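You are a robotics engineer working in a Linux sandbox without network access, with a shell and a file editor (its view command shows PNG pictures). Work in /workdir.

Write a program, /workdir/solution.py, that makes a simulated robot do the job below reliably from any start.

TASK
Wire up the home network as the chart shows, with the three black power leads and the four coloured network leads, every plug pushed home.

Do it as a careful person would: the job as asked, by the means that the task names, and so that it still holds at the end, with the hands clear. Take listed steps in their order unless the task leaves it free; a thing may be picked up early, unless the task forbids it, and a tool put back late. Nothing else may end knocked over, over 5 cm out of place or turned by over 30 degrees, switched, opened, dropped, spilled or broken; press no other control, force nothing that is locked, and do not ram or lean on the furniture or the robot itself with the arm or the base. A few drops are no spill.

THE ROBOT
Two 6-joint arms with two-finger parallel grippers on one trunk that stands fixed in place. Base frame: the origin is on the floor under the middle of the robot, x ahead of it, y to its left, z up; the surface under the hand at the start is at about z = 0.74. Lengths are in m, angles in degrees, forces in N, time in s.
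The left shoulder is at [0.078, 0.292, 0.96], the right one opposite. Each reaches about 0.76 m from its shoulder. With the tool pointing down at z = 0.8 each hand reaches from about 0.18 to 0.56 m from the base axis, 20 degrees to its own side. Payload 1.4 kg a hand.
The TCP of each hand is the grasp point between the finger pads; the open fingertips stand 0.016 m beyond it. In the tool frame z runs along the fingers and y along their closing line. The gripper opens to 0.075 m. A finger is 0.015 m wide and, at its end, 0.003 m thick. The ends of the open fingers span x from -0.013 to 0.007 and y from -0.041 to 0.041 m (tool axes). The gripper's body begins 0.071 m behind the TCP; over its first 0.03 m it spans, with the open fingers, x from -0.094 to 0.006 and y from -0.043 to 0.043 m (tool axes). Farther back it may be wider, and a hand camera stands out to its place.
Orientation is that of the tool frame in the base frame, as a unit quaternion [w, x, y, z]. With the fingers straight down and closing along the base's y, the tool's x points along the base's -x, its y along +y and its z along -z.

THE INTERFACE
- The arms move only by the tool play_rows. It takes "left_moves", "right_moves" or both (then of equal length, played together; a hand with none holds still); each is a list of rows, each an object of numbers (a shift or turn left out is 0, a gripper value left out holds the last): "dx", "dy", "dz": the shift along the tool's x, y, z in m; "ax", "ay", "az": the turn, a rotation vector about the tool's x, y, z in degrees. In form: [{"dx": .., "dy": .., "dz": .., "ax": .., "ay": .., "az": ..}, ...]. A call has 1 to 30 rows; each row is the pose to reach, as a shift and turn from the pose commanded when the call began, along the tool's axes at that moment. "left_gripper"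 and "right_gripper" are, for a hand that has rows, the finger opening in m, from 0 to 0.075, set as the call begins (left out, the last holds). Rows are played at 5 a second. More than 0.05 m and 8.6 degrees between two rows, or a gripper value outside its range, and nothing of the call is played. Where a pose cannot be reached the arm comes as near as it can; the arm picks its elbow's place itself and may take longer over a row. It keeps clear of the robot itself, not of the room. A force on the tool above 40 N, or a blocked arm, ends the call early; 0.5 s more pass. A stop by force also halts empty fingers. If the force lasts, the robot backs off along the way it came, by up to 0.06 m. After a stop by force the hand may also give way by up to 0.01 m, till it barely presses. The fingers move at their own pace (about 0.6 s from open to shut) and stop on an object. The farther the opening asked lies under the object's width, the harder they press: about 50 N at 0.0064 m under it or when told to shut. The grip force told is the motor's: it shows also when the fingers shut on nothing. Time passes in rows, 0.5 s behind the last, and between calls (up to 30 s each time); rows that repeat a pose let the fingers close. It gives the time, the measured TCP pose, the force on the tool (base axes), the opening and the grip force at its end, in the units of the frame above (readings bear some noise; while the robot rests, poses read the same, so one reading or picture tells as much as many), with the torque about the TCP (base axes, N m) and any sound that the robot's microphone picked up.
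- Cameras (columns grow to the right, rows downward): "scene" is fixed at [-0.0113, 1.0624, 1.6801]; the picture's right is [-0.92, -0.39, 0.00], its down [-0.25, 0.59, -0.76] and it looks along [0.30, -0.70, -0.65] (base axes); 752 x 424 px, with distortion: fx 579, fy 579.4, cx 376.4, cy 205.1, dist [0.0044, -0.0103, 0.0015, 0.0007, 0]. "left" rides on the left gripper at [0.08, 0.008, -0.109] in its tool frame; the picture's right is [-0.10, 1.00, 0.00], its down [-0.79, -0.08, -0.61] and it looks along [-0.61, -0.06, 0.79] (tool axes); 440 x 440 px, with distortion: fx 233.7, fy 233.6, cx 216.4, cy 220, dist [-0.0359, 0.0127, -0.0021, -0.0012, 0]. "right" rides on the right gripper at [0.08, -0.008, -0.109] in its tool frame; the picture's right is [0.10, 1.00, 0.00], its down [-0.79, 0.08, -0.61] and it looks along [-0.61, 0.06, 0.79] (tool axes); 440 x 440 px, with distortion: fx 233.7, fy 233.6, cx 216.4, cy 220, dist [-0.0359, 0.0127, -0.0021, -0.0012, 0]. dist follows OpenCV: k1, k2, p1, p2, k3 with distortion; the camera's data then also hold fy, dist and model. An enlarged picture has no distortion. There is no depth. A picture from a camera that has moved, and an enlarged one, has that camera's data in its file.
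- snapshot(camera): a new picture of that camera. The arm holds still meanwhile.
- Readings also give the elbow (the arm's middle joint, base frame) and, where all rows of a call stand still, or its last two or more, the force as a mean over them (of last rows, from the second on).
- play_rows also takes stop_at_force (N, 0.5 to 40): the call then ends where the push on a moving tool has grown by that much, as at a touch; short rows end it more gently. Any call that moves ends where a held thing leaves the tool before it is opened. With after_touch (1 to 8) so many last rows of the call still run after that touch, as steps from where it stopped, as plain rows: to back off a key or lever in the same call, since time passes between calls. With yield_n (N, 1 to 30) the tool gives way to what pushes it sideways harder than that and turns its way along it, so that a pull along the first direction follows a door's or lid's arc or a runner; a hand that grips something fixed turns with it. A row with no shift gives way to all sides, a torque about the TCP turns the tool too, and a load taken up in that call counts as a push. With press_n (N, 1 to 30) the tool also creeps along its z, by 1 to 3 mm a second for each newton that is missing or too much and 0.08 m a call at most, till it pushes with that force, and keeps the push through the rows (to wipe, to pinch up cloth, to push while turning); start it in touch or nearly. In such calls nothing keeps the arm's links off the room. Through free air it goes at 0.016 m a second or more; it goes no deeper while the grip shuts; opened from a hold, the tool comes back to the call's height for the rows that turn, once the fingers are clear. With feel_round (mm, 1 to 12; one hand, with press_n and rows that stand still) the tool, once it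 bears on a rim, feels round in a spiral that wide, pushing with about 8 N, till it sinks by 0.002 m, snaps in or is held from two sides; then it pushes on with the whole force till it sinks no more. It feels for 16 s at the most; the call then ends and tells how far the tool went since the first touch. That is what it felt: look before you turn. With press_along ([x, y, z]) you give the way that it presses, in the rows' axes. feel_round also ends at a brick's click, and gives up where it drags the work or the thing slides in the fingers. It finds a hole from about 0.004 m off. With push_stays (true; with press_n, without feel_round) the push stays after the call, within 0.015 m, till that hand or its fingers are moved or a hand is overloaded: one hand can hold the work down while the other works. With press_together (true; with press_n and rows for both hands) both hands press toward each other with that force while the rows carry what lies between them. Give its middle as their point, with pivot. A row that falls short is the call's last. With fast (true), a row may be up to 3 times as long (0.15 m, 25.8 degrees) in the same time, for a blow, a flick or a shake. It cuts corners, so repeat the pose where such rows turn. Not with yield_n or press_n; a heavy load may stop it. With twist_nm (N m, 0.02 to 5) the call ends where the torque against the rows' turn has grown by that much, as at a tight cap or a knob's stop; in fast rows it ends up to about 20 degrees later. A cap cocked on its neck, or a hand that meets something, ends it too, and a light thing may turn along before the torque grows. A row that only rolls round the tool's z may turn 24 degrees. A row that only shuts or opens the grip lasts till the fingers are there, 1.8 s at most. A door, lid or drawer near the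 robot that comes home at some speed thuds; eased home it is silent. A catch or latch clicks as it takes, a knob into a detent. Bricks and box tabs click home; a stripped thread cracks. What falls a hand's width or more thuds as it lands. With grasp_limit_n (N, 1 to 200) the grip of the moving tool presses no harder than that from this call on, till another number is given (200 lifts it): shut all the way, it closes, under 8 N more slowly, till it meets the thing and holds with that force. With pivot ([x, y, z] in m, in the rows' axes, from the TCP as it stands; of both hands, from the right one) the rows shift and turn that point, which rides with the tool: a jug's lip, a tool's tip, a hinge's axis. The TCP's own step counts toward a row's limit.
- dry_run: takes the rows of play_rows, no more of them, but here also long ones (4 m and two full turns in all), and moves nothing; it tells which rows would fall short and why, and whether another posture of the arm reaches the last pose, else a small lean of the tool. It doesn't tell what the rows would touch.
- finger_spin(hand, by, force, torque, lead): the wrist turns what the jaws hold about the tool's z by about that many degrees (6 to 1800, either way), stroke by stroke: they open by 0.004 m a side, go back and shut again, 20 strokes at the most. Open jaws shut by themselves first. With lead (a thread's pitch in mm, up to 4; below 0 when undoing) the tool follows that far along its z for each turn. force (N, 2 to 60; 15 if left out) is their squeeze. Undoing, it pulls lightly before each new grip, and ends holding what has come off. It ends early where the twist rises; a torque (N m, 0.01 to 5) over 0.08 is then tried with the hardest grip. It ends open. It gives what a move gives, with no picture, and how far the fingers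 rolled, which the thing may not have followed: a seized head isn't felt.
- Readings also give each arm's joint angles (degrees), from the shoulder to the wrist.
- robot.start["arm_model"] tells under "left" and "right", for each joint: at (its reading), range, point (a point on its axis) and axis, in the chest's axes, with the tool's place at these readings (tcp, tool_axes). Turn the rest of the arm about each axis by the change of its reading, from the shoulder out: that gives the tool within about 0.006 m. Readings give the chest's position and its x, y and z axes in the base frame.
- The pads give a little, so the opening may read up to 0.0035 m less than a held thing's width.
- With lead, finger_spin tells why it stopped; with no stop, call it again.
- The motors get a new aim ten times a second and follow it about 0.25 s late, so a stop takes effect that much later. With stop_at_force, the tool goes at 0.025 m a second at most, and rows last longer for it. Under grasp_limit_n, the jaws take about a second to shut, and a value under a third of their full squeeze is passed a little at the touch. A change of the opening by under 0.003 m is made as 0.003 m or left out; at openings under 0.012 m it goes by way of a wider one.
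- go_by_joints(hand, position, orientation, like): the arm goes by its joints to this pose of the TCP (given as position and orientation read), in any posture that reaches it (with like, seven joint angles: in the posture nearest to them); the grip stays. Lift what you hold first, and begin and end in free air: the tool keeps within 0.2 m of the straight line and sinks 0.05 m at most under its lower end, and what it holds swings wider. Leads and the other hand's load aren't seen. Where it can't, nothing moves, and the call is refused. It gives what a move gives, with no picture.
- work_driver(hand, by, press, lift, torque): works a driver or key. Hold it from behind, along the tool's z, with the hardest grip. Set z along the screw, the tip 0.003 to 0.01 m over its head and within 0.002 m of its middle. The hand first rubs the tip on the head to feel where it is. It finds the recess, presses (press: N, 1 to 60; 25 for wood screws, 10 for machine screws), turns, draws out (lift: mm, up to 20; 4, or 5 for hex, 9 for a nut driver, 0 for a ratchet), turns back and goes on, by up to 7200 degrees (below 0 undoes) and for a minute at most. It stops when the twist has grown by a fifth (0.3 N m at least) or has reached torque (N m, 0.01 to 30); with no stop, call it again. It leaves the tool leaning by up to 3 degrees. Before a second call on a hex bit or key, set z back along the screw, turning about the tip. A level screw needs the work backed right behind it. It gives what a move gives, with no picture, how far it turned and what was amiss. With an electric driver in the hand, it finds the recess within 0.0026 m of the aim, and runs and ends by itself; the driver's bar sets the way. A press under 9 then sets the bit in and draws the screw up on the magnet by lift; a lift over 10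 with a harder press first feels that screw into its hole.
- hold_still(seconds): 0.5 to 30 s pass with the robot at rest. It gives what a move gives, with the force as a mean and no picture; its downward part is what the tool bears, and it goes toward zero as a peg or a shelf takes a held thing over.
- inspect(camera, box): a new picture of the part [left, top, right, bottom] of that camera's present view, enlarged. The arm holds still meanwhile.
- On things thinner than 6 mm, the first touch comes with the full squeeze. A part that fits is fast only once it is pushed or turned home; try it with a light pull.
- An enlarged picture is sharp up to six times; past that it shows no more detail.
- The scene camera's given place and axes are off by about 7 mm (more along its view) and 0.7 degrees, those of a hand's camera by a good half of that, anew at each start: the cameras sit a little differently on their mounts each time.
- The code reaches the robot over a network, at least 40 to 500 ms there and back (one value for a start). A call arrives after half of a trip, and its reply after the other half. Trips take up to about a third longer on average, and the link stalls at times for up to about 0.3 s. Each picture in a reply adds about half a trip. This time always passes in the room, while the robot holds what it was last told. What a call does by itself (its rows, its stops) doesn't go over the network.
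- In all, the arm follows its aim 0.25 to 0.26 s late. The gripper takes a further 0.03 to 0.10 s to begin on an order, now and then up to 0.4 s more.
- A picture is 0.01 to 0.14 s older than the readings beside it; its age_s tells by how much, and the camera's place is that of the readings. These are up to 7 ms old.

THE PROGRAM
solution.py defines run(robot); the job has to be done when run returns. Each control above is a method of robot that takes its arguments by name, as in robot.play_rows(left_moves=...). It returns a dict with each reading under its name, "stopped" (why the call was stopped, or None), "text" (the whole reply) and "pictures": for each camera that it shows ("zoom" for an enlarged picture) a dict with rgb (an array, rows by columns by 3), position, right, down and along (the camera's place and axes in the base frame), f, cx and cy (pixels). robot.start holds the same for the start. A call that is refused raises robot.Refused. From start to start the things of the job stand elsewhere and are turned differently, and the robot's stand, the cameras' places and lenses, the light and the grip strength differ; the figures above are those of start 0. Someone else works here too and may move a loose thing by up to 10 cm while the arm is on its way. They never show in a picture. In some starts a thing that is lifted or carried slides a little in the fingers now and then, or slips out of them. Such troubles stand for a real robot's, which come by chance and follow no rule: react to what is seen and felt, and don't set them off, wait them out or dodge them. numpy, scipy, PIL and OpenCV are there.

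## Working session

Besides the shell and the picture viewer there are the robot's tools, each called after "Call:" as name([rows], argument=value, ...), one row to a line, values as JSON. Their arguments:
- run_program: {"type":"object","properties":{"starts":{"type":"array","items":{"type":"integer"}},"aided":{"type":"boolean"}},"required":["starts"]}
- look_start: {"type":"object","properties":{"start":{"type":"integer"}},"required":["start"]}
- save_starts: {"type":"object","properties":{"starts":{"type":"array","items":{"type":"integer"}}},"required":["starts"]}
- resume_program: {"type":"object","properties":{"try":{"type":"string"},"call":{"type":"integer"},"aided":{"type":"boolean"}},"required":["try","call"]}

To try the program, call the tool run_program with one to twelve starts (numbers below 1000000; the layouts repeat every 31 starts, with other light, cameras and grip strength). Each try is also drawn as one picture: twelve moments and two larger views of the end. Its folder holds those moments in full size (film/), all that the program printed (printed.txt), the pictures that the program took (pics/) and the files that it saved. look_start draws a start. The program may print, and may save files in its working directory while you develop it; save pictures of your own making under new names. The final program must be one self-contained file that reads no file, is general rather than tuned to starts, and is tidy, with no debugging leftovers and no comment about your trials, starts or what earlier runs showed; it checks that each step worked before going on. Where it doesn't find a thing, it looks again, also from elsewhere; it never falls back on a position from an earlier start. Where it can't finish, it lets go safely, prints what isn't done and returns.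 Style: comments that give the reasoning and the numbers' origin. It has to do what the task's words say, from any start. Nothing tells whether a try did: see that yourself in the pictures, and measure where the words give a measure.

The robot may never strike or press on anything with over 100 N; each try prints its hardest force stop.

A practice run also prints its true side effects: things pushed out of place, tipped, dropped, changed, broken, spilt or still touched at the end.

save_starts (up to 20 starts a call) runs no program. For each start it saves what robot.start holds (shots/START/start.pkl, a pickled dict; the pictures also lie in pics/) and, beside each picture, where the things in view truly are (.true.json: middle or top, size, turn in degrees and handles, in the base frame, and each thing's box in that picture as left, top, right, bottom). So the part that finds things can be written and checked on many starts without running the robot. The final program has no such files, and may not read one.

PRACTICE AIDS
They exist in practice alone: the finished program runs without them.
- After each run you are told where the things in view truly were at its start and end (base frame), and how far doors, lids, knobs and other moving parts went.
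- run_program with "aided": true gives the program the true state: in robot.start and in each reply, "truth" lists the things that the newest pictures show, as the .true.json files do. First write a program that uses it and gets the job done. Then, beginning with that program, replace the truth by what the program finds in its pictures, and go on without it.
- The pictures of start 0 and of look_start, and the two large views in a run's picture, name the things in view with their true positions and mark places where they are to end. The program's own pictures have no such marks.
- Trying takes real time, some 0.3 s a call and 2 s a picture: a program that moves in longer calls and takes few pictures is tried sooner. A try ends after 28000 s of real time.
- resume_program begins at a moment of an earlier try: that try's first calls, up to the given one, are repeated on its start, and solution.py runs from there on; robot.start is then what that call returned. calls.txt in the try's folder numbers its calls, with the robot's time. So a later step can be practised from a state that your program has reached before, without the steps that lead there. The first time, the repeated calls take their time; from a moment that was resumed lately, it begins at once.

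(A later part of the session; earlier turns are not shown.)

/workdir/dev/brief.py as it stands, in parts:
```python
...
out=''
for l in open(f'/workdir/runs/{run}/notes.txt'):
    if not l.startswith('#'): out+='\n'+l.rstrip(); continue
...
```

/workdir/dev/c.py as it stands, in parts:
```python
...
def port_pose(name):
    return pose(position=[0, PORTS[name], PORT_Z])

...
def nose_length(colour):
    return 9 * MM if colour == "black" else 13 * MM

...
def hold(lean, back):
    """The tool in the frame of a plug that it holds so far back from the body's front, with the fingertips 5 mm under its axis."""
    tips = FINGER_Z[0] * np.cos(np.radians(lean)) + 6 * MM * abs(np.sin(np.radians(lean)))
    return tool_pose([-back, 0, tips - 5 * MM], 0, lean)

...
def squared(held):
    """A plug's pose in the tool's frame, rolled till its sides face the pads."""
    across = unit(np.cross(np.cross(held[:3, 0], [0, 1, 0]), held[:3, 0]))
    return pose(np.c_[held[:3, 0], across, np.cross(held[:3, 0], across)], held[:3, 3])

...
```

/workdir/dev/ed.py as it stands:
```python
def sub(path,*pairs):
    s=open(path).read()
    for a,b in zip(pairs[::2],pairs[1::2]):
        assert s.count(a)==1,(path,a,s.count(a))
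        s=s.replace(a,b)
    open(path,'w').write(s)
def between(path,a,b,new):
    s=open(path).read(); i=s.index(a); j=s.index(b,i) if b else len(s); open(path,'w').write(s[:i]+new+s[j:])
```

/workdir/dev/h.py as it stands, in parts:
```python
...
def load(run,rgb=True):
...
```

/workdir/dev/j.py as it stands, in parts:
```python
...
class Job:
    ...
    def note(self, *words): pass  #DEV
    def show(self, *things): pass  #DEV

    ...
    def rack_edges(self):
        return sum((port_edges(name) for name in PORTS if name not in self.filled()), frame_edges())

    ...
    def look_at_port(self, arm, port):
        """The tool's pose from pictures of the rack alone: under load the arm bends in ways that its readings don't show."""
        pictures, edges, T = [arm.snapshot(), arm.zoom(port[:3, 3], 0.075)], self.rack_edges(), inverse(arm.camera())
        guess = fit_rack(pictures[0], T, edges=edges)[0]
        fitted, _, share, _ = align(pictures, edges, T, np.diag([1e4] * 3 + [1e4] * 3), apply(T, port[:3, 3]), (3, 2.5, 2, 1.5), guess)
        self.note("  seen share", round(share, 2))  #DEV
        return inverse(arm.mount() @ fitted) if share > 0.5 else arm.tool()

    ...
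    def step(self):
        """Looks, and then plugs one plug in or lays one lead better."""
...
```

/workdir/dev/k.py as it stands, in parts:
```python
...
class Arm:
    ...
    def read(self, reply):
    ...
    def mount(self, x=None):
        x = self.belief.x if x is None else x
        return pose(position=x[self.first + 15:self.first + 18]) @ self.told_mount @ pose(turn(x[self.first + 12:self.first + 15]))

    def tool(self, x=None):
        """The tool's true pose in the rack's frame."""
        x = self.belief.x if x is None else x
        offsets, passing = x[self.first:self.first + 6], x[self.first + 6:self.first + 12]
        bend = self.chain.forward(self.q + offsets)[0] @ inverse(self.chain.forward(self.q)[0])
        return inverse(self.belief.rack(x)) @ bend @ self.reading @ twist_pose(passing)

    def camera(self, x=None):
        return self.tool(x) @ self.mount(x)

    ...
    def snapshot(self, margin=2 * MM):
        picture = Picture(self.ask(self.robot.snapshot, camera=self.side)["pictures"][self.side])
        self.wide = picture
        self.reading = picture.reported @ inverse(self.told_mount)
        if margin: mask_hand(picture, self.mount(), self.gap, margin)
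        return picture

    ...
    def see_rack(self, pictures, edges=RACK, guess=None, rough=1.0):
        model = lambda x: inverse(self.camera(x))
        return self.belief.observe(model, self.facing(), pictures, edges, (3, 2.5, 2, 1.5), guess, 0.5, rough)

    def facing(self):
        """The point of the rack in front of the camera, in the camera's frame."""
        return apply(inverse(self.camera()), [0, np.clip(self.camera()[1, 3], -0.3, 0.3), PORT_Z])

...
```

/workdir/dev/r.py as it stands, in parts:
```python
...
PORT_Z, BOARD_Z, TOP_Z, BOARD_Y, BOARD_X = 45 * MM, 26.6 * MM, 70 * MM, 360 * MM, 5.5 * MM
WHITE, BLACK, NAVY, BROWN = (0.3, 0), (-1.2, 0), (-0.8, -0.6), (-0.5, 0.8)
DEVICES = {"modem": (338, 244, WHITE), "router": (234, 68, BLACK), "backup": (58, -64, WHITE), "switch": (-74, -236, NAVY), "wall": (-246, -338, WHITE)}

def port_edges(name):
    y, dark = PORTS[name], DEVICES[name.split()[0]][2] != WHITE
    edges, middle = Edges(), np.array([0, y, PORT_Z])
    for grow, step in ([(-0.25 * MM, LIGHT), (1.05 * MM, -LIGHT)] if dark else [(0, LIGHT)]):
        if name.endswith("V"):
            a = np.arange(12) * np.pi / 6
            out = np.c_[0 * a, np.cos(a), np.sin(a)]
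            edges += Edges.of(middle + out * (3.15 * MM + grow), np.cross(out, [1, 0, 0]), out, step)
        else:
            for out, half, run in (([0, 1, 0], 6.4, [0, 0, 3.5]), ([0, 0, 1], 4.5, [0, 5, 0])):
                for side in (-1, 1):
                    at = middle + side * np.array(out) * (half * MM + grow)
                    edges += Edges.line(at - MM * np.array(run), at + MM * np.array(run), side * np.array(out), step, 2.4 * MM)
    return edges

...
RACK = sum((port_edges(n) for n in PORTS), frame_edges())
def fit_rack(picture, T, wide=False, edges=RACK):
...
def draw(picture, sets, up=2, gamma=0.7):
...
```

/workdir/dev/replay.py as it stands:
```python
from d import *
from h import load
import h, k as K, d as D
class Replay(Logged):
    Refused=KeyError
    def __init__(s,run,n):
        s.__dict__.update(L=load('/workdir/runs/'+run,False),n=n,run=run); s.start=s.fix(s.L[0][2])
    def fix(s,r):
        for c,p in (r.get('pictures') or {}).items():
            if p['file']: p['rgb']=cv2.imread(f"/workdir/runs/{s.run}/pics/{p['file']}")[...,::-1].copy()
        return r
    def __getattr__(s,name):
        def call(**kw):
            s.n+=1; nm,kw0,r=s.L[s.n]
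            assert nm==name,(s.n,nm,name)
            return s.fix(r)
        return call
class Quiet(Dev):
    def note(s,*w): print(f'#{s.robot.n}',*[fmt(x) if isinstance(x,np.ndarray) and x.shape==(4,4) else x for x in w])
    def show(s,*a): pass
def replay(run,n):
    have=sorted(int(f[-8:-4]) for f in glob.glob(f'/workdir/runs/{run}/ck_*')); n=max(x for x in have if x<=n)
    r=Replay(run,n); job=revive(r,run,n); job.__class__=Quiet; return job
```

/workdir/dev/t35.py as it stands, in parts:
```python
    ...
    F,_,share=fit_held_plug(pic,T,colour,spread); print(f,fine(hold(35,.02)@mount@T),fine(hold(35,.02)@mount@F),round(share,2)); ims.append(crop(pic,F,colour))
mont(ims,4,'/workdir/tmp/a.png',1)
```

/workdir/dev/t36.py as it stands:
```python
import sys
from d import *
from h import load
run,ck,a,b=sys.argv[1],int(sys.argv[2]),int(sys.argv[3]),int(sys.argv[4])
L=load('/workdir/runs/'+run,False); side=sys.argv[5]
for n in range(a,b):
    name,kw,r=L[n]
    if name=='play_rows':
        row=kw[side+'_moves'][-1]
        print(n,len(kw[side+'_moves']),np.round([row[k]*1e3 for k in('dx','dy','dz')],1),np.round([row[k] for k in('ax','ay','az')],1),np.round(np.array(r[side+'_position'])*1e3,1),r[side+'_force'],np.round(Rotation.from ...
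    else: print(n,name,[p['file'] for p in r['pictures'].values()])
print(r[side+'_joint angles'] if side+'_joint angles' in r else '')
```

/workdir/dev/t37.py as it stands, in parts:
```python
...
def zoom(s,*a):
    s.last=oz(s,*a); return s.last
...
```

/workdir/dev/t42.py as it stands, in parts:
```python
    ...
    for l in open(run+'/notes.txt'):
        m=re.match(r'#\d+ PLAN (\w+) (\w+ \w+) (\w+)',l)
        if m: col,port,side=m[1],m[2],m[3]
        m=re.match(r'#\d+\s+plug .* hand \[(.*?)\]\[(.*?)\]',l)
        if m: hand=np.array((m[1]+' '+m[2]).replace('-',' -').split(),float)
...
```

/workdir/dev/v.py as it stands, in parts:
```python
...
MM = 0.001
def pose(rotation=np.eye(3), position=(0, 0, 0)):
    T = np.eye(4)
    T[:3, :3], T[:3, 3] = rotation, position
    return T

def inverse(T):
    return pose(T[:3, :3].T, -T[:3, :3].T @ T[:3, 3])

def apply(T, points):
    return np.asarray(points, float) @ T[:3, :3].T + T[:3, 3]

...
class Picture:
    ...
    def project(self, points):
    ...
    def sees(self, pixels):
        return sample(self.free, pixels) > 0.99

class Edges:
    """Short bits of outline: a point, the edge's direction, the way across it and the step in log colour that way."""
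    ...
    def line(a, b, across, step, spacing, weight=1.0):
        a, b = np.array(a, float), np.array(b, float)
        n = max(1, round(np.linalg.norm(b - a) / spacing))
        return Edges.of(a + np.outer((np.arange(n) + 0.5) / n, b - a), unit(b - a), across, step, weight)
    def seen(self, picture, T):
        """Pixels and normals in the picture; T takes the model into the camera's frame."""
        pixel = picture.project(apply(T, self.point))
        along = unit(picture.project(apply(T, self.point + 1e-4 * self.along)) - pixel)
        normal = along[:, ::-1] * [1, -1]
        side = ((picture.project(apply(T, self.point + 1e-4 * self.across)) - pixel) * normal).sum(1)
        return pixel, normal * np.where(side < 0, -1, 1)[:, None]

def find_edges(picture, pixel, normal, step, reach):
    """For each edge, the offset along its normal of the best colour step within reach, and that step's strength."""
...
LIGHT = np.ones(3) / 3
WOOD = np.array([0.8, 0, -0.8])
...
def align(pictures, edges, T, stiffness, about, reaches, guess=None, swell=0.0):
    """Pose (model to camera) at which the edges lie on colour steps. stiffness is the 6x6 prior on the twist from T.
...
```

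```bash
cd /workdir/dev; n() { awk -v a=$2 -v b=$3 '{k=substr($1,2)+0; if (k>=a && k<=b) print}' /workdir/runs/$1/notes.txt | cut -c1-170; }; n 032_start40 1160 1330;  python t36.py 032_start40 0 1170 1200 left | cut -c1-150
```

```text
#1161   plug [-159.   308.3    6.7][79.5 -0.3 -2. ] hand [ -3.   -1.3 -34.7][-0.  -0.9 -2.1] 0.94
#1161 grasp 0.0 0.028 0.0 0.0
#1167 shut 0.0127 [-0.1 -0.8  0.2] [-0.3  0.2  1. ]
#1170   plug [-117.7  314.1   71.9][  0.8 -30.5   0.2] hand [ 1.   0.4 -0.2][ 0.4  0.4 -0. ] 0.84
#1186   seen share 0.54
#1186   tip [-3.6 -1.5]
#1186 push failed 8 [-12.0, 0.1, 0.4] [[-9.3, -0.7, -0.2]] [-9.3, -0.7, -0.2] [-11.7   0.5   3. ]
#1198   seen share 0.54
#1198   tip [-3.9 -1.5]
#1198 push failed 8 [-12.2, 3.4, -0.7] [[-10.3, 3.1, -0.7]] [-10.3, 3.1, -0.7] [-14.3   0.5   7.4]
#1202   plug [-117.8  315.3   70.4][  0.1 -29.4   0.3] hand [ 1.5  0.6 -0.2][0.8 1.6 0.1] 0.92
#1215   seen share 0.5
#1215   tip [ 2.6 -0.9]
#1215 push failed 8 [-11.3, 3.3, 0.9] [[-9.1, 2.3, -0.3]] [-9.1, 2.3, -0.3] [-12.6   0.3   3. ]
#1228   seen share 0.53
#1228   tip [-4.3 -0.3]
#1228 push failed 8 [-11.8, 1.2, 1.7] [[-5.9, 1.0, 0.7]] [-5.9, 1.0, 0.7] [-6.9  0.3 -1. ]
#1232   plug [-117.2  315.5   70.6][  0.4 -29.9   0.9] hand [ 1.9  0.7 -0.3][1.1 2.3 0.3] 0.96
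#1243   seen share 0.5
#1243   tip [-3.5  0.8]
#1243 push failed 8 [-10.9, 3.1, 1.9] [[-8.7, 2.1, 2.2]] [-8.7, 2.1, 2.2] [-11.9   0.5   1.3]
#1259   seen share 0.5
#1259   tip [2.6 2.4]
#1259 push failed 8 [-11.3, 3.4, 2.4] [[-9.2, 2.4, 2.9]] [-9.2, 2.4, 2.9] [-13.3   0.5   2.8]
#1264 TROUBLE the red plug won't go into modem LAN
#1294   plug [-57.3 321.5   6.2][32.5  0.3 -6.7] hand [ 15.3  11.1 -73.6][ 35.6  21.5 -20.4] 0.92
#1294   latch -9 -7 0.92
#1294 PLAN red modem LAN left 0.0 (-57,322,6|33,0) other (0,172,45|0,-0)
#1297   plug [-57.7 321.5   6.5][32.2 -1.4 -6.3] hand [ -0.6   2.5 -88.1][-0.3 -1.5 -5.3] 0.95
#1300   plug [-57.9 322.2   6.9][32.2 -1.4 -6.7] hand [ -1.5   1.2 -38.6][-0.3 -0.6 -5.9] 0.94
#1300 grasp 0.0 0.028 0.0 0.0
#1306 shut 0.0127 [-0.7 -1.3  0.4] [0.9 0.4 0.3]
#1309   plug [-117.9  313.2   70.4][  1.5 -31.1   1.1] hand [ 2.   0.4 -0.3][0.8 0.3 0.1] 0.9
#1324 push HOME 20 [-9.5, 0.3, 0.5] [[-2.0, -0.9, 1.4]] [6.3, -0.9, 3.3] [-12.8   0.4  -7. ]
#1330   plug [  0.3 312.1  44.9][-0.1 -0.2  0.3] hand [ 46.9  -0.5 -72.8][-0.3  9.7  0.2] 0.87
#1330 port modem LAN [ 0.3 -0.9 -0.1] 0.87 empty 0.32
1170 inspect ['1236_zoom.png']
1171 8 [-90.8  -3.   44.6] [  0.4 -30.5  -0.2] [512.7 289.8 790.1] [1.2, 0.1, 0.1] [179.   31.2 179. ] 
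1172 snapshot ['1238_left.png']
1173 inspect ['1239_zoom.png']
1174 2 [-2.2  1.7  1.8] [-0.2 -0.2  0.2] [515.7 290.4 790.2] [-1.4, 0.4, 1.1] [179.   31.6 178.9] 
1175 2 [-0.4  1.3  1.4] [-0.1 -0.   0.2] [515.9 291.4 788.4] [-1.9, 0.8, 1.2] [178.9  31.3 178.7] 
1176 2 [-0.8  0.7  0.4] [-0.1 -0.2  0.1] [516.3 292.1 787.7] [-1.8, 0.4, 0.5] [178.5  31.3 178.4] 
1177 2 [-0.9  0.2 -0.1] [ 0.  -0.2 -0.1] [516.6 291.9 787.3] [1.0, -0.7, 1.0] [178.3  31.6 178.3] 
1178 2 [-0.8  0.4 -0.4] [-0.  -0.  -0.2] [518.6 293.9 788.7] [-2.3, 1.1, 0.1] [178.8  31.8 178.6] 
1179 2 [ 0.6 -0.9 -0.3] [-0.   0.1  0.1] [518.6 293.9 788.9] [1.0, -0.2, -0.7] [178.7  31.8 178.4] 
1180 2 [ 0.6 -0.9 -0.3] [0.  0.1 0. ] [516.4 293.1 787.6] [2.0, -0.3, 0.0] [178.6  31.4 178.4] 
1181 2 [-0.9 -0.4 -0.2] [ 0.  -0.1 -0. ] [517.2 292.4 788. ] [-0.5, 0.2, -1.1] [178.5  31.6 178.4] 
1182 3 [-6.5 -0.1  3.2] [ 0.  -0.1 -0.2] [520.5 292.4 789.6] [-4.9, 0.0, 0.8] [178.5  30.8 178.4] 
1183 3 [-17.   -0.5   2.4] [ 0.1 -3.2 -0.1] [521.7 292.1 788.8] [-8.3, -0.2, 2.9] [178.8  30.4 178.5] 
1184 3 [-18.1  -0.5   3.3] [ 0.1 -3.1 -0.1] [523.4 291.5 789.7] [-11.7, 0.5, 3.0] [179.   29.6 178.8] 
1185 snapshot ['1251_left.png']
1186 inspect ['1252_zoom.png']
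1187 4 [ 44.    1.  -15.9] [-0.2  6.3  0.2] [511.6 291.3 788.2] [3.4, -0.7, -2.4] [178.8  31.6 178.7] 
1188 2 [-3.3  3.7  0. ] [-0.1 -0.   0.1] [514.9 294.8 790.4] [-0.6, -0.2, 0.2] [178.8  32.  178.6] 
1189 snapshot ['1255_left.png']
1190 inspect ['1256_zoom.png']
1191 2 [-1.   0.5  0.6] [-0.1  0.2  0.1] [517.3 294.5 792.9] [-2.5, 0.1, 0.5] [178.7  32.  178.3] 
1192 2 [0.8 0.7 1.5] [ 0.1  0.2 -0. ] [517.8 295.4 791.2] [-2.9, -1.4, 1.1] [178.7  31.7 178.4] 
1193 2 [0.5 0.1 0.4] [0. 0. 0.] [517.5 295.7 790.7] [1.1, -2.1, -0.3] [178.4  31.7 178.2] 
1194 3 [-5.7 -0.1  4.1] [ 0.1  0.  -0.2] [520.3 296.1 788.8] [-3.9, -0.9, 0.7] [178.4  30.9 178.3] 
1195 3 [-17.   -0.5   2.4] [ 0.1 -3.1 -0.1] [521.5 294.8 789.3] [-8.8, 0.3, 3.0] [178.6  30.4 178.4] 
1196 3 [-18.1  -0.4   3.3] [ 0.1 -3.1 -0.1] [522.4 295.6 789.6] [-14.3, 0.5, 7.4] [178.7  29.5 178.4] 
1197 snapshot ['1263_left.png']
1198 inspect ['1264_zoom.png']
1199 4 [ 44.    1.  -15.9] [-0.2  6.3  0.1] [509.4 295.4 787.4] [3.6, -0.2, -1.5] [178.7  30.7 178.5] 
[1.1, 34.7, 0.0, 108.6, 6.1, 91.4, -0.1]
```

```bash
cd /workdir/dev; cat > t43.py <<'E'
from replay import *
import sys
run,until=sys.argv[1],int(sys.argv[2]); want=[int(x) for x in sys.argv[3:]]
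job=replay(run,until); ims=[]
old=Arm.see_rack
def see(arm,pictures,edges=RACK,guess=None,rough=1.0):
    K.DEBUG=job.robot.n in want
    r=old(arm,pictures,edges,guess,rough)
    if job.robot.n in want:
        for p in pictures: ims.append(draw(p,[(edges,inverse(arm.camera()),(0,255,0))],1,0.6))
    if job.robot.n>=max(want): cv2.imwrite('/workdir/tmp/a.png',np.hstack(ims)[...,::-1]); os._exit(0)
    return r
Arm.see_rack=see
job.step()
E
rm -f ../tmp/a.png; python -u t43.py 032_start40 1170 1173 1190 | tail -5
```

```text
   observe hits 63 share 0.66 surprise 11.1 [-0.09 -0.24  0.18] [ 1.9 -1.1  0.4] True
#1186   seen share 0.54
#1186   tip [-3.6 -1.5]
#1186 push failed 8 [-12.0, 0.1, 0.4] [[-9.3, -0.7, -0.2]] [-9.3, -0.7, -0.2] [-11.7   0.5   3. ]
   observe hits 48 share 0.54 surprise 5.5 [-0.21  0.13  0.1 ] [ 1.   0.1 -0.4] True
```

View /workdir/tmp/a.png

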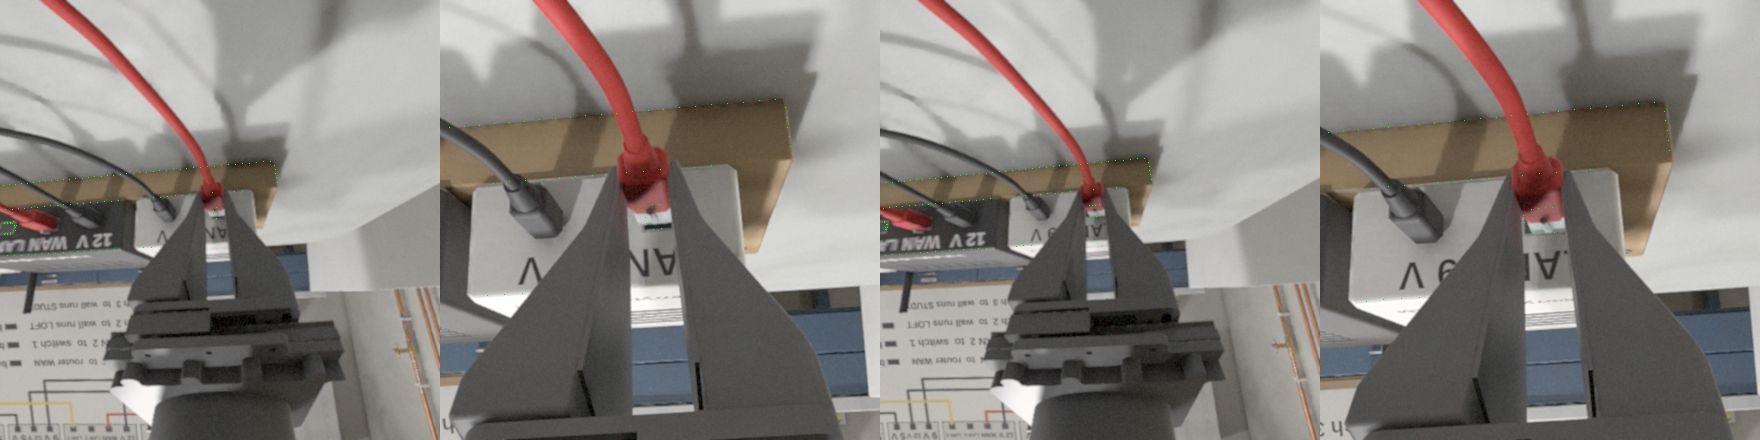

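```bash
cd /workdir/dev; cat >> r.py <<'E'

def device_ends(camera):
    """The upright edges at the devices' ends that a camera there sees in outline, behind their 2 mm chamfers."""
    edges = Edges()
    for left, right, look in DEVICES.values():
        for y, inwards in ((left * MM, -1), (right * MM, 1)):
            if 0.005 < inwards * (camera[1] - y) < -0.9 * camera[0]:
                outer = abs(y) > 0.3
                step = -WOOD if outer else LIGHT if look == WHITE else -LIGHT
                edges += Edges.line([2 * MM, y, 30 * MM], [2 * MM, y, (46 if outer else 64) * MM], [0, inwards, 0], step, 3 * MM)
    return edges
E
cat > t44.py <<'E'
from replay import *
import sys,collections
res=collections.defaultdict(list)
class Done(Exception): pass
old=Arm.see_rack
def see(arm,pictures,edges=RACK,guess=None,rough=1.0):
    r=old(arm,pictures,edges,guess,rough)
    if r and len(pictures)==2:
        T=inverse(arm.camera()); E=device_ends(arm.camera()[:3,3]); p=pictures[1]
        if len(E):
            px,nm=E.seen(p,T); ok=p.sees(px); off,st=find_edges(p,px,nm,E.step,5)
            scale=((p.project(apply(T,E.point+MM*E.across))-px)*nm).sum(1)
            for y in np.unique(E.point[:,1]):
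                m=ok&(E.point[:,1]==y)&(st>0.05)
                if m.sum()>2: res[round(y*1e3)].append((np.median(off[m]/scale[m]),np.median(st[m]),np.std(off[m]/scale[m])))
        raise Done
    return r
Arm.see_rack=see
Quiet.note=lambda *a:None
for run in ('032_start48','032_start46','032_start52'):
    L=open(f'/workdir/runs/{run}/notes.txt').read().split('\n')
    for l in L:
        if ' PLAN ' in l:
            n=int(l.split()[0][1:]); job=replay(run,n); job.let_go=lambda a:None
            try: job.step()
            except Done: pass
            except Exception as e: print('x',repr(e)[:60])
for y in sorted(res): print(y,np.round(np.array(res[y])[:,0],2),'str',np.round(np.median(np.array(res[y])[:,1]),2),'sd',np.round(np.median(np.array(res[y])[:,2]),2))
E
timeout 570 python t44.py
```

```text
-338 [ 0.32  0.03 -0.64 -0.37 -0.21  0.61] str 0.1 sd 0.03
-246 [0.43 0.61 0.8 ] str 0.66 sd 0.07
-236 [ 1.36  0.15  1.47 -0.05  1.48  0.32] str 0.28 sd 0.13
-74 [0.38 1.25 0.62 0.91 0.53 1.39] str 0.22 sd 0.25
-64 [-0.23  0.55 -0.74  0.58  0.57] str 0.44 sd 0.06
58 [ 0.31 -0.2   0.28 -0.09  0.21 -0.15] str 0.42 sd 0.04
68 [0.23] str 0.22 sd 0.07
234 [-0.28  0.06 -0.19  0.07 -0.2   0.26] str 0.35 sd 0.03
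244 [0.31 0.57 0.19 0.57 0.33 0.68] str 0.6 sd 0.11
338 [-1.5  -1.34 -1.3 ] str 0.16 sd 0.05
```

```bash
cd /workdir/dev; cat > /tmp/e.py <<'E'
from ed import *
between('r.py','def device_ends',None,'''def device_ends(camera):
    """The upright edges at the white devices' ends that a camera there sees in outline, against the board or a dark neighbour."""
    edges = Edges()
    for left, right, look in DEVICES.values():
        for y, inwards in ((left, -1), (right, 1)):
            if look == WHITE and 0.005 < inwards * (camera[1] - y * MM) < -0.9 * camera[0]:
                step, top = (-WOOD, 46) if abs(y) > 300 else (LIGHT, 64)
                edges += Edges.line(*(MM * np.array([2, y + 0.2 * inwards, z]) for z in (30, top)), [0, inwards, 0], step, 2 * MM)
    return edges
''')
sub('r.py','''    for side in (-1, 1):
        edges += Edges.line([BOARD_X, side * BOARD_Y, 2 * MM], [BOARD_X, side * BOARD_Y, 22 * MM], [0, -side, 0], WOOD, 4 * MM, 0.5)
''','')
sub('k.py','''self.facing(), pictures, edges, (3, 2.5, 2, 1.5), guess, 0.5, rough)''','''self.facing(), pictures, edges + device_ends(self.camera()[:3, 3]), (3, 2.5, 2, 1.5), guess, 0.5, rough)''')
E
PYTHONPATH=. python /tmp/e.py
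sed -i 's/E=device_ends(arm.camera()\[:3,3\]); p/E=device_ends(arm.camera()[:3,3])+sum((Edges.line([BOARD_X, side * BOARD_Y, 2 * MM], [BOARD_X, side * BOARD_Y, 22 * MM], [0, -side, 0], WOOD, 3 * MM, 0.5) for side in (-1,1)),Edges()); p/' t44.py; sed -i "s/'032_start52'/'032_start40'/" t44.py; timeout 570 python t44.py
```

```text
x AssertionError((407, 'play_rows', 'inspect'))
x AssertionError((862, 'inspect', 'play_rows'))
x AssertionError((906, 'inspect', 'play_rows'))
x AssertionError((791, 'play_rows', 'snapshot'))
-360 [1.48 1.13 1.3 ] str 0.11 sd 0.03
-338 [ 0.12  0.11 -0.04 -0.01  0.05  0.08] str 0.09 sd 0.04
-246 [-0.08  0.05 -0.09] str 0.56 sd 0.37
-64 [-0.09  0.12  0.06  0.13  0.    0.17] str 0.45 sd 0.17
58 [ 0.02 -0.06 -0.06 -0.1   0.06 -0.03] str 0.38 sd 0.05
244 [0.14 0.1  0.14 0.09 0.11] str 0.58 sd 0.06
360 [-0.36 -0.38 -0.89] str 0.08 sd 0.15
```

```bash
cd /workdir/dev; sed -i 's/ims.append(draw(p,\[(edges,/ims.append(draw(p,[(edges+device_ends(arm.camera()[:3,3]),/' t43.py; rm -f ../tmp/a.png; python -u t43.py 032_start40 1170 1173 | tail -5; python - <<'E'
import cv2
im=cv2.imread('/workdir/tmp/a.png')[100:320,440:]; cv2.imwrite('/workdir/tmp/a.png',cv2.resize(im,None,fx=2.5,fy=2.5,interpolation=cv2.INTER_NEAREST))
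E
```

```text
#1155   latch -9 -6 0.91
#1155 PLAN red modem LAN left 0.0 (-155,310,7|80,2) other (0,172,45|0,-0)
#1161 grasp 0.0 0.028 0.0 0.0
#1167 shut 0.0127 [-0.1 -0.9  0.2] [-0.3  0.2  1. ]
   observe hits 85 share 0.60 surprise 9.0 [-0.06 -0.31  0.14] [ 1.4 -1.1  0.2] True
```

View /workdir/tmp/a.png

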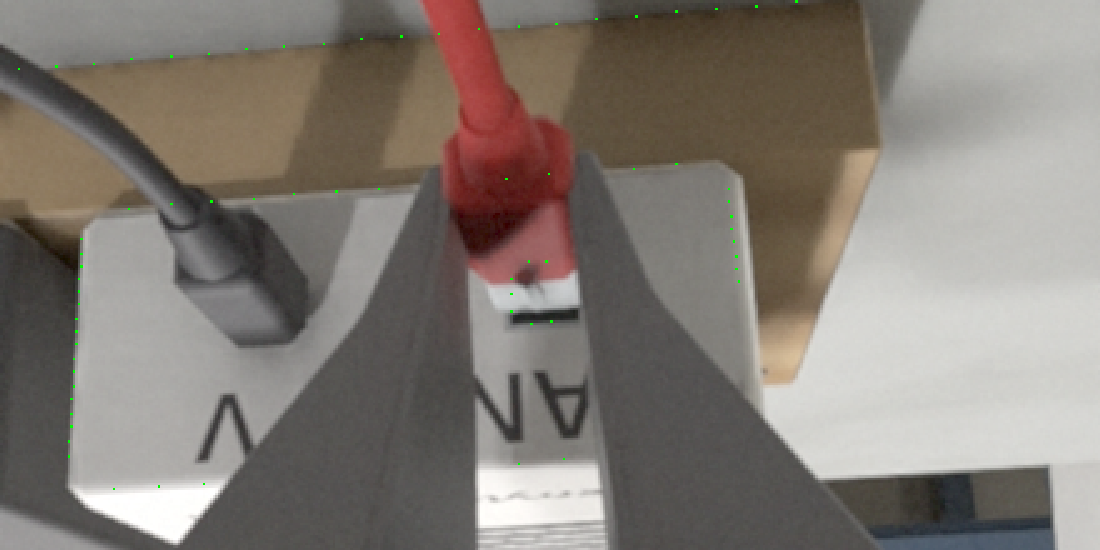

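```bash
cd /workdir/dev; sed -i 's/"modem": (338, 244/"modem": (340, 244/' r.py; cat > t45.py <<'E'
from replay import *
import sys
run=sys.argv[1]; ims=[]
L=load('/workdir/runs/'+run,False)
for n in map(int,sys.argv[2:]):
    p=list(L[n][2]['pictures'].values())[0]; im=cv2.imread(f'/workdir/runs/{run}/pics/{p["file"]}')[150:290,150:290]
    im=cv2.resize((255*(im/255)**0.7).astype(np.uint8),None,fx=2,fy=2,interpolation=cv2.INTER_CUBIC); cv2.putText(im,str(n),(3,14),0,0.5,(0,255,255)); ims.append(im)
while len(ims)%6: ims.append(ims[0]*0)
cv2.imwrite('/workdir/tmp/a.png',np.vstack([np.hstack(ims[k:k+6]) for k in range(0,len(ims),6)]))
E
rm -f ../tmp/a.png; python t45.py 032_start40 1186 1198 1215 1228 1243 1259
```

```text
(no output)
```

View /workdir/tmp/a.png

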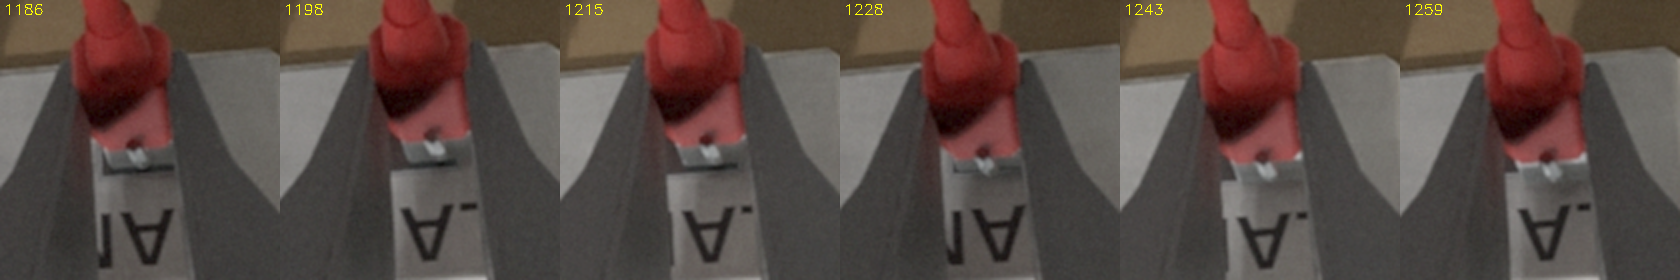

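```bash
cd /workdir/dev; cat > /tmp/e.py <<'E'
from ed import *
between('j.py','    def look_at_port','    def push','''    def look_at_port(self, arm, port):
        """The tool's pose from pictures of the rack alone: under load the arm bends in ways that its readings don't show."""
        pictures, T = [arm.snapshot(), arm.zoom(port[:3, 3], 0.075)], inverse(arm.camera())
        edges, about = self.rack_edges() + device_ends(arm.camera()[:3, 3]), apply(T, port[:3, 3])
        stiffness = np.diag([1 / 0.02 ** 2] * 3 + [1 / 0.003 ** 2] * 3)
        guesses = [fit_rack(pictures[0], T, edges=edges)[0], T, T @ pose(position=[0.004, 0, 0])]
        fitted, _, share, _ = max((align(pictures, edges, T, stiffness, about, (4, 3, 2.5, 2, 1.5), guess) for guess in guesses), key=lambda fit: fit[1])
        self.note("  seen share", round(share, 2))  #DEV
        return inverse(arm.mount() @ fitted) if share > 0.5 else arm.tool()

''')
E
PYTHONPATH=. python /tmp/e.py; cat > t46.py <<'E'
from replay import *
import re,sys
Quiet.note=lambda s,*w: print('   share',w[1],end=' ')
for run in sys.argv[1:]:
    for l in open(f'/workdir/runs/{run}/notes.txt'):
        m=re.match(r'#\d+ PLAN (\w+) (\w+ \w+) (\w+)',l)
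        if m: col,port,side=m[1],m[2],m[3]
        m=re.match(r'#\d+\s+plug .* hand \[(.*?)\]\[(.*?)\]',l)
        if m: hand=np.array((m[1]+' '+m[2]).replace('-',' -').split(),float)
        m=re.match(r'#(\d+)   tip (.*)',l)
        if m:
            n=int(m[1]); job=replay(run,n); R=job.robot; arm=job.arms[SIDES.index(side)]
            arm.read(R.L[n-2][2]); R.n=n-2; arm.wide=None
            held=squared(inverse(hold(35,0.02))@pose(Rotation.from_euler('ZYX',[hand[3],-hand[4],hand[5]],degrees=True).as_matrix(),hand[:3]*MM))
            P=port_pose(port); f=lambda T: np.round((apply(T@held,[nose_length(col),0,0])-P[:3,3])/MM,1)
            print(run[-2:],n,port,end=' '); t=job.look_at_port(arm,P); print('new',f(t),'read',f(arm.tool()),'old',m[2],end=' ')
        m=re.match(r'#\d+ push (\w+) (\d+)',l)
        if m and last.split()[1]=='tip': print(m[1],m[2])
        last=l
E
python t46.py 032_start{40,49,47,53,59,46,54,51,52}
```

```text
40 487 wall LOFT    share 0.81 new [-2.7  0.7 -3.7] read [-0.9  1.4 -3.5] old [-0.3 -3.3] failed 8
40 504 wall LOFT    share 0.78 new [ 5.4 -0.   0.9] read [6.9 1.  1.4] old [-1.2  1.3] HOME 16
40 584 switch 2    share 0.78 new [ 5.9 -0.   1.5] read [ 7.6 -2.3  2.4] old [-0.1  1.7] failed 32
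40 945 router 12V    share 0.74 new [ 3.7 -0.2 -0.3] read [7.3 2.6 0.7] old [-0.1 -0.3] HOME 20
40 1186 modem LAN    share 0.78 new [ 2.9 -0.1 -1.9] read [ 4.8  1.  -1.5] old [-3.6 -1.5] failed 8
40 1198 modem LAN    share 0.77 new [ 1.6  3.1 -1.9] read [ 3.4  5.1 -1.8] old [-3.9 -1.5] failed 8
40 1215 modem LAN    share 0.76 new [ 2.2  2.4 -1.7] read [ 4.5  3.7 -1.1] old [ 2.6 -0.9] failed 8
40 1228 modem LAN    share 0.76 new [ 5.9 -0.5 -0.7] read [7.8 1.4 0.1] old [-4.3 -0.3] failed 8
40 1243 modem LAN    share 0.7 new [2.6 2.5 0.4] read [4.7 3.6 1.3] old [-3.5  0.8] failed 8
40 1259 modem LAN    share 0.74 new [2.5 3.1 2. ] read [4.5 3.8 2.5] old [2.6 2.4] failed 8
49 1057 modem 9V    share 0.83 new [2.9 0.2 0.1] read [5.4 2.6 0.6] old [ 0.2 -0.1] HOME 20
49 1250 modem LAN    share 0.76 new [ 6.6 -0.  -0.6] read [9.4 2.3 0.2] old [-4.7 -0.1] failed 8
49 1260 modem LAN    share 0.81 new [ 2.3  2.8 -3.3] read [ 5.1  5.3 -2.9] old [-4.3 -3.1] failed 8
49 1275 modem LAN    share 0.72 new [2.3 3.2 0.5] read [5.2 5.7 0.7] old [-4.1  0.8] failed 8
49 1288 modem LAN    share 0.78 new [ 2.6  2.8 -1.1] read [ 5.5  4.8 -0.7] old [ 2.4 -0.9] failed 8
49 1303 modem LAN    share 0.75 new [2.8 1.1 1.7] read [6.  3.4 2.1] old [0.9 1.9] HOME 32
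47 383 switch 2    share 0.74 new [5.5 2.3 0.8] read [7.8 0.6 2.3] old [2.3 0.9] failed 8
47 396 switch 2    share 0.76 new [ 5.6 -1.3 -2.1] read [ 7.7 -3.2 -0.5] old [-1.3 -1.9] failed 16
47 433 switch 2    share 0.76 new [5.1 0.6 0.7] read [ 7.5 -1.1  2.4] old [0.6 0.8] failed 32
47 779 switch 1    share 0.69 new [ 1.8  1.8 -3. ] read [ 5.1  0.  -1.8] old [ 1.7 -2.8] failed 8
47 790 switch 1    share 0.65 new [ 5.6  0.2 -0. ] read [ 8.7 -1.1  1.7] old [-0.3  0.3] HOME 28
53 829 switch 1    share 0.61 new [ 3.6 -0.7 -0. ] read [6.6 0.9 2.5] old [-4.1  1.1] failed 8
53 1124 router WAN    share 0.65 new [ 3.8  0.  -0.2] read [5.7 1.  1.2] old [ 0.  -0.2] HOME 24
59 665 router LAN2    share 0.78 new [ 1.  -2.5 -1.8] read [ 4.1 -0.5 -0.4] old [-2.5 -1.8] failed 8
59 680 router LAN2    share 0.79 new [ 1.  2. -1.] read [4.4 4.5 0.4] old [ 2.  -1.1] HOME 20
59 992 router WAN    share 0.66 new [ 2.9 -2.  -2.1] read [ 5.6 -0.  -1.3] old [-1.9 -1.9] failed 8
59 1002 router WAN    share 0.6 new [2.5 0.5 1.9] read [5.7 2.6 2.5] old [0.3 1.8] HOME 28
46 297 switch 2    share 0.77 new [ 5.9  0.2 -0.3] read [ 8.7 -0.3  1.5] old [ 0.2 -0.2] HOME 24
46 343 wall LOFT    share 0.85 new [7.5 0.  0.2] read [ 9.9 -1.6  0.7] old [-0.9  0.6] HOME 16
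46 394 switch 3    share 0.72 new [ 5.  -0.2  0.2] read [ 7.6 -0.9  1.6] old [-0.1  0.3] HOME 24
46 440 wall STUDY    share 0.77 new [ 1.   1.7 -3.3] read [ 3.5  0.4 -2.1] old [ 1.6 -2.9] failed 8
46 451 wall STUDY    share 0.7 new [ 6.9 -0.2 -0. ] read [ 9.6 -1.1  1.3] old [-0.3  0.4] HOME 20
46 591 switch 1    share 0.61 new [ 2.9 -1.4  0.5] read [ 5.5 -1.6  2.6] old [-3.8  1.3] failed 8
46 747 backup 12V    share 0.76 new [2.1 0.2 0.3] read [5.1 1.9 0.9] old [-0.1  0.3] HOME 20
46 832 backup 9V    share 0.74 new [ 2.6 -0.   0.1] read [5.3 1.8 0.4] old [-0.2  0.2] HOME 16
54 928 router 12V    share 0.72 new [-6.3  0.5 -7.2] read [-3.6  1.2 -7.8] old [ 0.5 -7.2] failed 8
54 945 router 12V    share 0.68 new [-3.5  0.4 -3.1] read [ 0.4  0.4 -1. ] old [ 0.5 -3.1] failed 8
54 965 router 12V    share 0.69 new [-2.3  0.9  0.4] read [1.6 1.2 1.7] old [1.  0.4] HOME 16
51 391 wall LOFT    share 0.83 new [ 2.5  0.5 -5.4] read [ 3.6 -1.2 -4.9] old [-0.3 -4.7] failed 8
51 404 wall LOFT    share 0.8 new [ 9.3  0.3 -0.5] read [10.2 -0.2  0.8] old [-0.5  0.2] HOME 20
51 876 router 12V    share 0.69 new [2.8 0.3 0. ] read [5.1 2.3 1.1] old [ 0.3 -0.1] HOME 20
52 335 wall LOFT    share 0.83 new [6.6 0.3 0.6] read [10.6 -1.3  0.2] old [-0.7  0.9] HOME 16
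52 434 wall STUDY    share 0.78 new [ 0.7  1.1 -3.2] read [ 3.5  0.9 -2.8] old [ 0.9 -2.8] failed 8
52 446 wall STUDY    share 0.67 new [ 4.8 -0.4  0.1] read [ 7.4 -0.4  0.9] old [-0.6  0.6] HOME 24
52 490 backup 5V    share 0.8 new [ 3.2  0.4 -0. ] read [5.4 1.6 0.6] old [ 0.4 -0.1] HOME 20
52 535 switch 5V    share 0.67 new [ 2.8  0.6 -0.2] read [4.9 1.2 0.6] old [ 0.6 -0.1] HOME 20
52 626 switch 1    share 0.65 new [ 6.8  0.  -0.1] read [9.4 0.2 1.8] old [-1.2  0.4] HOME 20
```

```bash
cd /workdir/dev; n() { awk -v a=$2 -v b=$3 '{k=substr($1,2)+0; if (k>=a && k<=b) print}' /workdir/runs/$1/notes.txt | grep -v share | cut -c1-200; }; n 032_start49 780 1020;  python t36.py 032_start49 0 902 935 right | cut -c1-130; rm -f ../tmp/a.png; ls /workdir/runs/032_start49/top_* | xargs -n1 basename | tr '\n' ' '
```

```text
#789 push HOME 20 [-6.0, 0.5, -0.9] [[-1.9, 1.0, -0.2]] [7.4, 1.6, 1.7] [-17.1   1.2  -0.5]
#803 find black [(1.37), (1.52)] 0.08
#829 find black [(1.44), (1.59)] 0.12
#833   plug [-65.9 128.5   8.9][ 83.9  -6.9 -19.4] hand [  8.3  13.4 -76.2][ 82.2  -3.8 -44.4] 0.86
#833 PLAN black backup 12V right 0.32 (-66,129,9|84,-7) other (0,212,45|0,-0)
#837   plug [-66.1 131.7   7.6][ 85.    1.2 -23. ] hand [ 15.4   4.  -88.2][  2.    8.6 -22.8] 0.21
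#839 TROUBLE a black plug isn't where it was seen
#865 find black [(1.39), (1.62)] 0.07
#890 find black [(1.37), (1.6)] 0.07
#894   plug [-67.8 129.1  13.4][ 87.7   2.6 -23.8] hand [  3.9  14.  -74.7][ 89.2   3.5 -48.8] 0.88
#894 PLAN black backup 12V right 1.03 (-68,129,13|88,3) other (0,212,45|0,-0)
#894 shift 1.57 right [-116.   46.   22.] 0.88 [-173.  167.   18.]
#898   plug [-66.7 126.7  12.4][92.9  3.3 -6.5] hand [ -2.   -3.4 -87.3][ 5.2  1.8 -6.1] 0.25
#901   plug [-67.1 125.9  13.7][93.8  7.  -6.5] hand [  4.2   1.3 -33.1][ 1.  11.1 -6.5] 0.19
#901 grasp 1.86 0.022 0.022 0.546
#914 shut 0.0109 [ 3.  -0.5  0.7] [-2.5  2.4  1.2]
#917   plug [-124.6   64.3   70.5][  0.  -59.5   0.2] hand [ 1.3  0.1 -4.8][  0.  -20.2  -0. ] 0.7
#933 TROUBLE stopped in row 3 (right hand): the force on the tool passed its limit at 40 N (the reading
#959 find black [(1.41), (1.61)] 0.27
#959 PLAN black backup 12V right 2.18 (-124,136,7|84,2) other (0,212,45|0,-0)
#959 shift 1.34 right [-103.   55.   22.] 0.44 [-160.  159.   18.]
#968 shut 0.0022 [ 1.3  0.9 -0.2] [-2.  -2.5  1.1]
#970 laid 0.0022
#982   plug [-171.2  105.8    7.7][110.8  -1.8  51.3] hand [ -5.3  13.2 -83.1][108.5 -10.2  28.2] 0.92
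#982 PLAN black backup 12V right 0.0 (-171,106,8|111,-2) other (0,212,45|0,-0)
#986   plug [-173.2  108.3    8.5][111.4   3.4  49.9] hand [  6.6   1.8 -87.9][ 0.9  5.8 49.9] 0.97
#989   plug [-172.6  108.5    8.6][111.3   3.5  51.1] hand [ -1.7  -0.5 -35.5][-0.3  0.4 51.3] 0.97
#989 grasp 0.0 0.028 0.0 0.0
#997 shut 0.0109 [ 0.8 -0.3  0.1] [ 0.4 -0.6  0.6]
#1000   plug [-119.6   63.8   71.4][  0.9 -32.8   0.8] hand [ 0.1  0.4 -0.7][ 0.2 -1.6  0.1] 0.86
#1015 push HOME 32 [-7.4, -0.4, -0.4] [[-2.9, -0.6, 0.7]] [7.3, -1.9, 3.2] [-30.6  -3.5   4.9]
902 2 [-12.    1.5  15.6] [-0.6 -3.1 -0.8] [432.4  51.1 796.1] [-1.7, -0.8, 1.3] [-86.8  34.4 179.8] 
903 2 [ 6.9 -1.7 14.1] [ 0.3 -0.6 -0. ] [434.7  54.3 781.6] [-1.4, -0.8, 2.2] [ -86.3   34.9 -179.5] 
904 6 [25.7  0.5 -2.9] [-0.1 -0.   0.4] [433.3  39.3 767.7] [-0.1, 2.4, -1.3] [-86.6  36.6 179.3] 
905 2 [ 3.3 -1.  -3.5] [0.5 1.  0.1] [433.5  36.1 769.5] [1.9, 3.5, -2.1] [-86.7  36.2 179.6] 
906 2 [ 2.4 -1.1 -1.5] [0.3 0.7 0. ] [433.8  34.5 769.2] [-0.7, 3.3, -1.8] [-86.7  36.  179.7] 
907 2 [ 1.5 -0.9 -1.1] [0.3 0.6 0. ] [433.8  33.2 769.5] [-1.4, 3.4, -1.7] [-86.9  35.4 179.6] 
908 2 [ 2. -1.  1.] [ 0.2  0.3 -0.1] [433.9  32.4 768.4] [1.0, 4.7, 0.1] [-86.8  35.3 179.8] 
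909 2 [ 1.3 -1.   0.8] [ 0.2  0.2 -0. ] [434.2  31.7 768. ] [-3.9, 2.4, -0.5] [-86.7  35.2 179.9] 
910 2 [ 0.8 -0.8  0.9] [0.1 0.1 0. ] [434.1  31.7 767.7] [-4.5, 1.4, 0.3] [-86.6  35.1 179.9] 
911 2 [ 0.7 -0.9  0.7] [0.2 0.1 0.1] [434.5  31.7 766.8] [-5.9, 1.5, 1.0] [-86.9  35.  179.7] 
912 2 [ 0.4 -0.6  0.3] [ 0.2  0.  -0.1] [434.8  31.4 766.5] [-4.7, 1.6, 0.5] [-86.8  34.9 179.8] 
913 3 [0. 0. 0.] [0. 0. 0.] [438.5  31.  766.9] [-1.5, 2.2, 0.4] [ -86.5   34.7 -179.3] 
914 3 [0. 0. 0.] [0. 0. 0.] [438.5  31.  766.8] [-2.5, 2.4, 1.2] [ -86.5   34.7 -179.3] 
915 4 [-37.9  10.  -54.5] [-0. -0.  0.] [431.8  23.4 825.9] [-0.4, -0.5, -0.8] [ -86.9   32.7 -178.2] 
916 15 [ 19.5  64.5 -23.3] [21.4 28.8 92. ] [370.3  -5.7 837.4] [-3.1, -1.8, 0.5] [179.   -3.8 179. ] 
917 inspect ['981_zoom.png']
918 12 [-94.8 -65.8  35.7] [ -0.8 -59.6  -0.6] [459.4 -75.4 793.9] [-1.3, -1.8, 1.5] [177.4  55.4 178. ] 
919 snapshot ['983_right.png']
920 inspect ['984_zoom.png']
921 2 [-1.9  2.3  1.9] [-0.5 -0.2  0.1] [461.6 -72.9 794.5] [-1.5, -0.2, 1.6] [177.5  55.7 177.9] 
922 2 [-0.7  0.7  1.5] [-0.3 -0.   0. ] [463.  -71.7 794. ] [-0.1, -0.7, 1.9] [177.4  55.5 177.1] 
923 2 [-0.5 -0.1  0.6] [ 0.1 -0.1  0. ] [463.4 -71.3 793.7] [-0.4, 0.9, 0.7] [177.4  55.5 177.1] 
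924 3 [-5.  -0.5  6.3] [ 0.2 -0.2 -0. ] [470.1 -71.4 793.3] [-4.4, -1.5, 3.4] [177.8  56.  177.5] 
925 3 [-9.5  1.6  2. ] [-0.  -1.9  1.1] [471.1 -71.7 794.2] [-5.8, -0.2, 2.2] [178.   56.  177.6] 
926 3 [-10.7   1.6   3.9] [-0.  -1.9  1.1] [472.6 -72.2 794.7] [-16.0, -1.7, 6.2] [178.6  55.7 178.4] 
927 3 [-10.4   1.6   3.5] [-0.  -1.9  1.1] [473.3 -72.6 794.8] [-19.6, -1.5, 8.2] [179.   55.5 178.8] 
928 3 [-10.5   1.6   3.5] [-0.  -1.9  1.1] [474.6 -73.6 794.5] [-28.7, -3.8, 13.3] [179.5  55.3 179.4] 
929 3 [-10.2   1.8   3.6] [-0.  -1.8  1.1] [470.7 -75.1 791.6] [-1.1, -1.6, 1.1] [-178.4   53.4 -178.5] 
930 14 [ 19.2  44.  -18.5] [17.2 18.  21. ] [449.  -31.6 791.3] [0.9, 1.5, 0.8] [151.4  36.3 176.4] 
931 4 [21.  -3.5 21.2] [ 1.1  1.4 -0.9] [446.4 -29.6 763.5] [-1.1, 0.3, 6.7] [152.   35.3 177.7] 
932 3 [0. 0. 0.] [0. 0. 0.] [446.9 -29.1 764.6] [0.2, 0.5, 0.5] [151.8  35.6 177.6] 
933 4 [-27.7 -11.5 -85.7] [0.  0.1 0. ] [415.8 -29.2 843.1] [1.5, 1.7, -0.7] [152.4  34.2 178.1] 
934 18 [-126.1 -420.7  -97.1] [ -6.2  33.  -24.7] [ 266.5 -432.3  986.3] [-1.0, 0.8, -0.3] [ 177.9    1.7 -179.7] 
[-28.4, 1.1, 0.0, 101.9, 75.5, 89.5, -26.3]
top_0073.jpg top_0113.jpg top_0143.jpg top_0166.jpg top_0186.jpg top_0206.jpg top_0226.jpg top_0246.jpg top_0267.jpg top_0286.jpg top_0306.jpg top_0355.jpg top_0398.jpg top_0441.jpg top_0481.jpg top_0504.jpg top_0547.jpg top_0586.jpg top_0629.jpg top_0670.jpg top_0711.jpg top_0759.jpg top_0803.jpg top_0829.jpg top_0865.jpg top_0890.jpg top_0959.jpg top_0979.jpg top_1027.jpg top_1071.jpg top_1176.jpg top_1221.jpg top_1364.jpg 
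```

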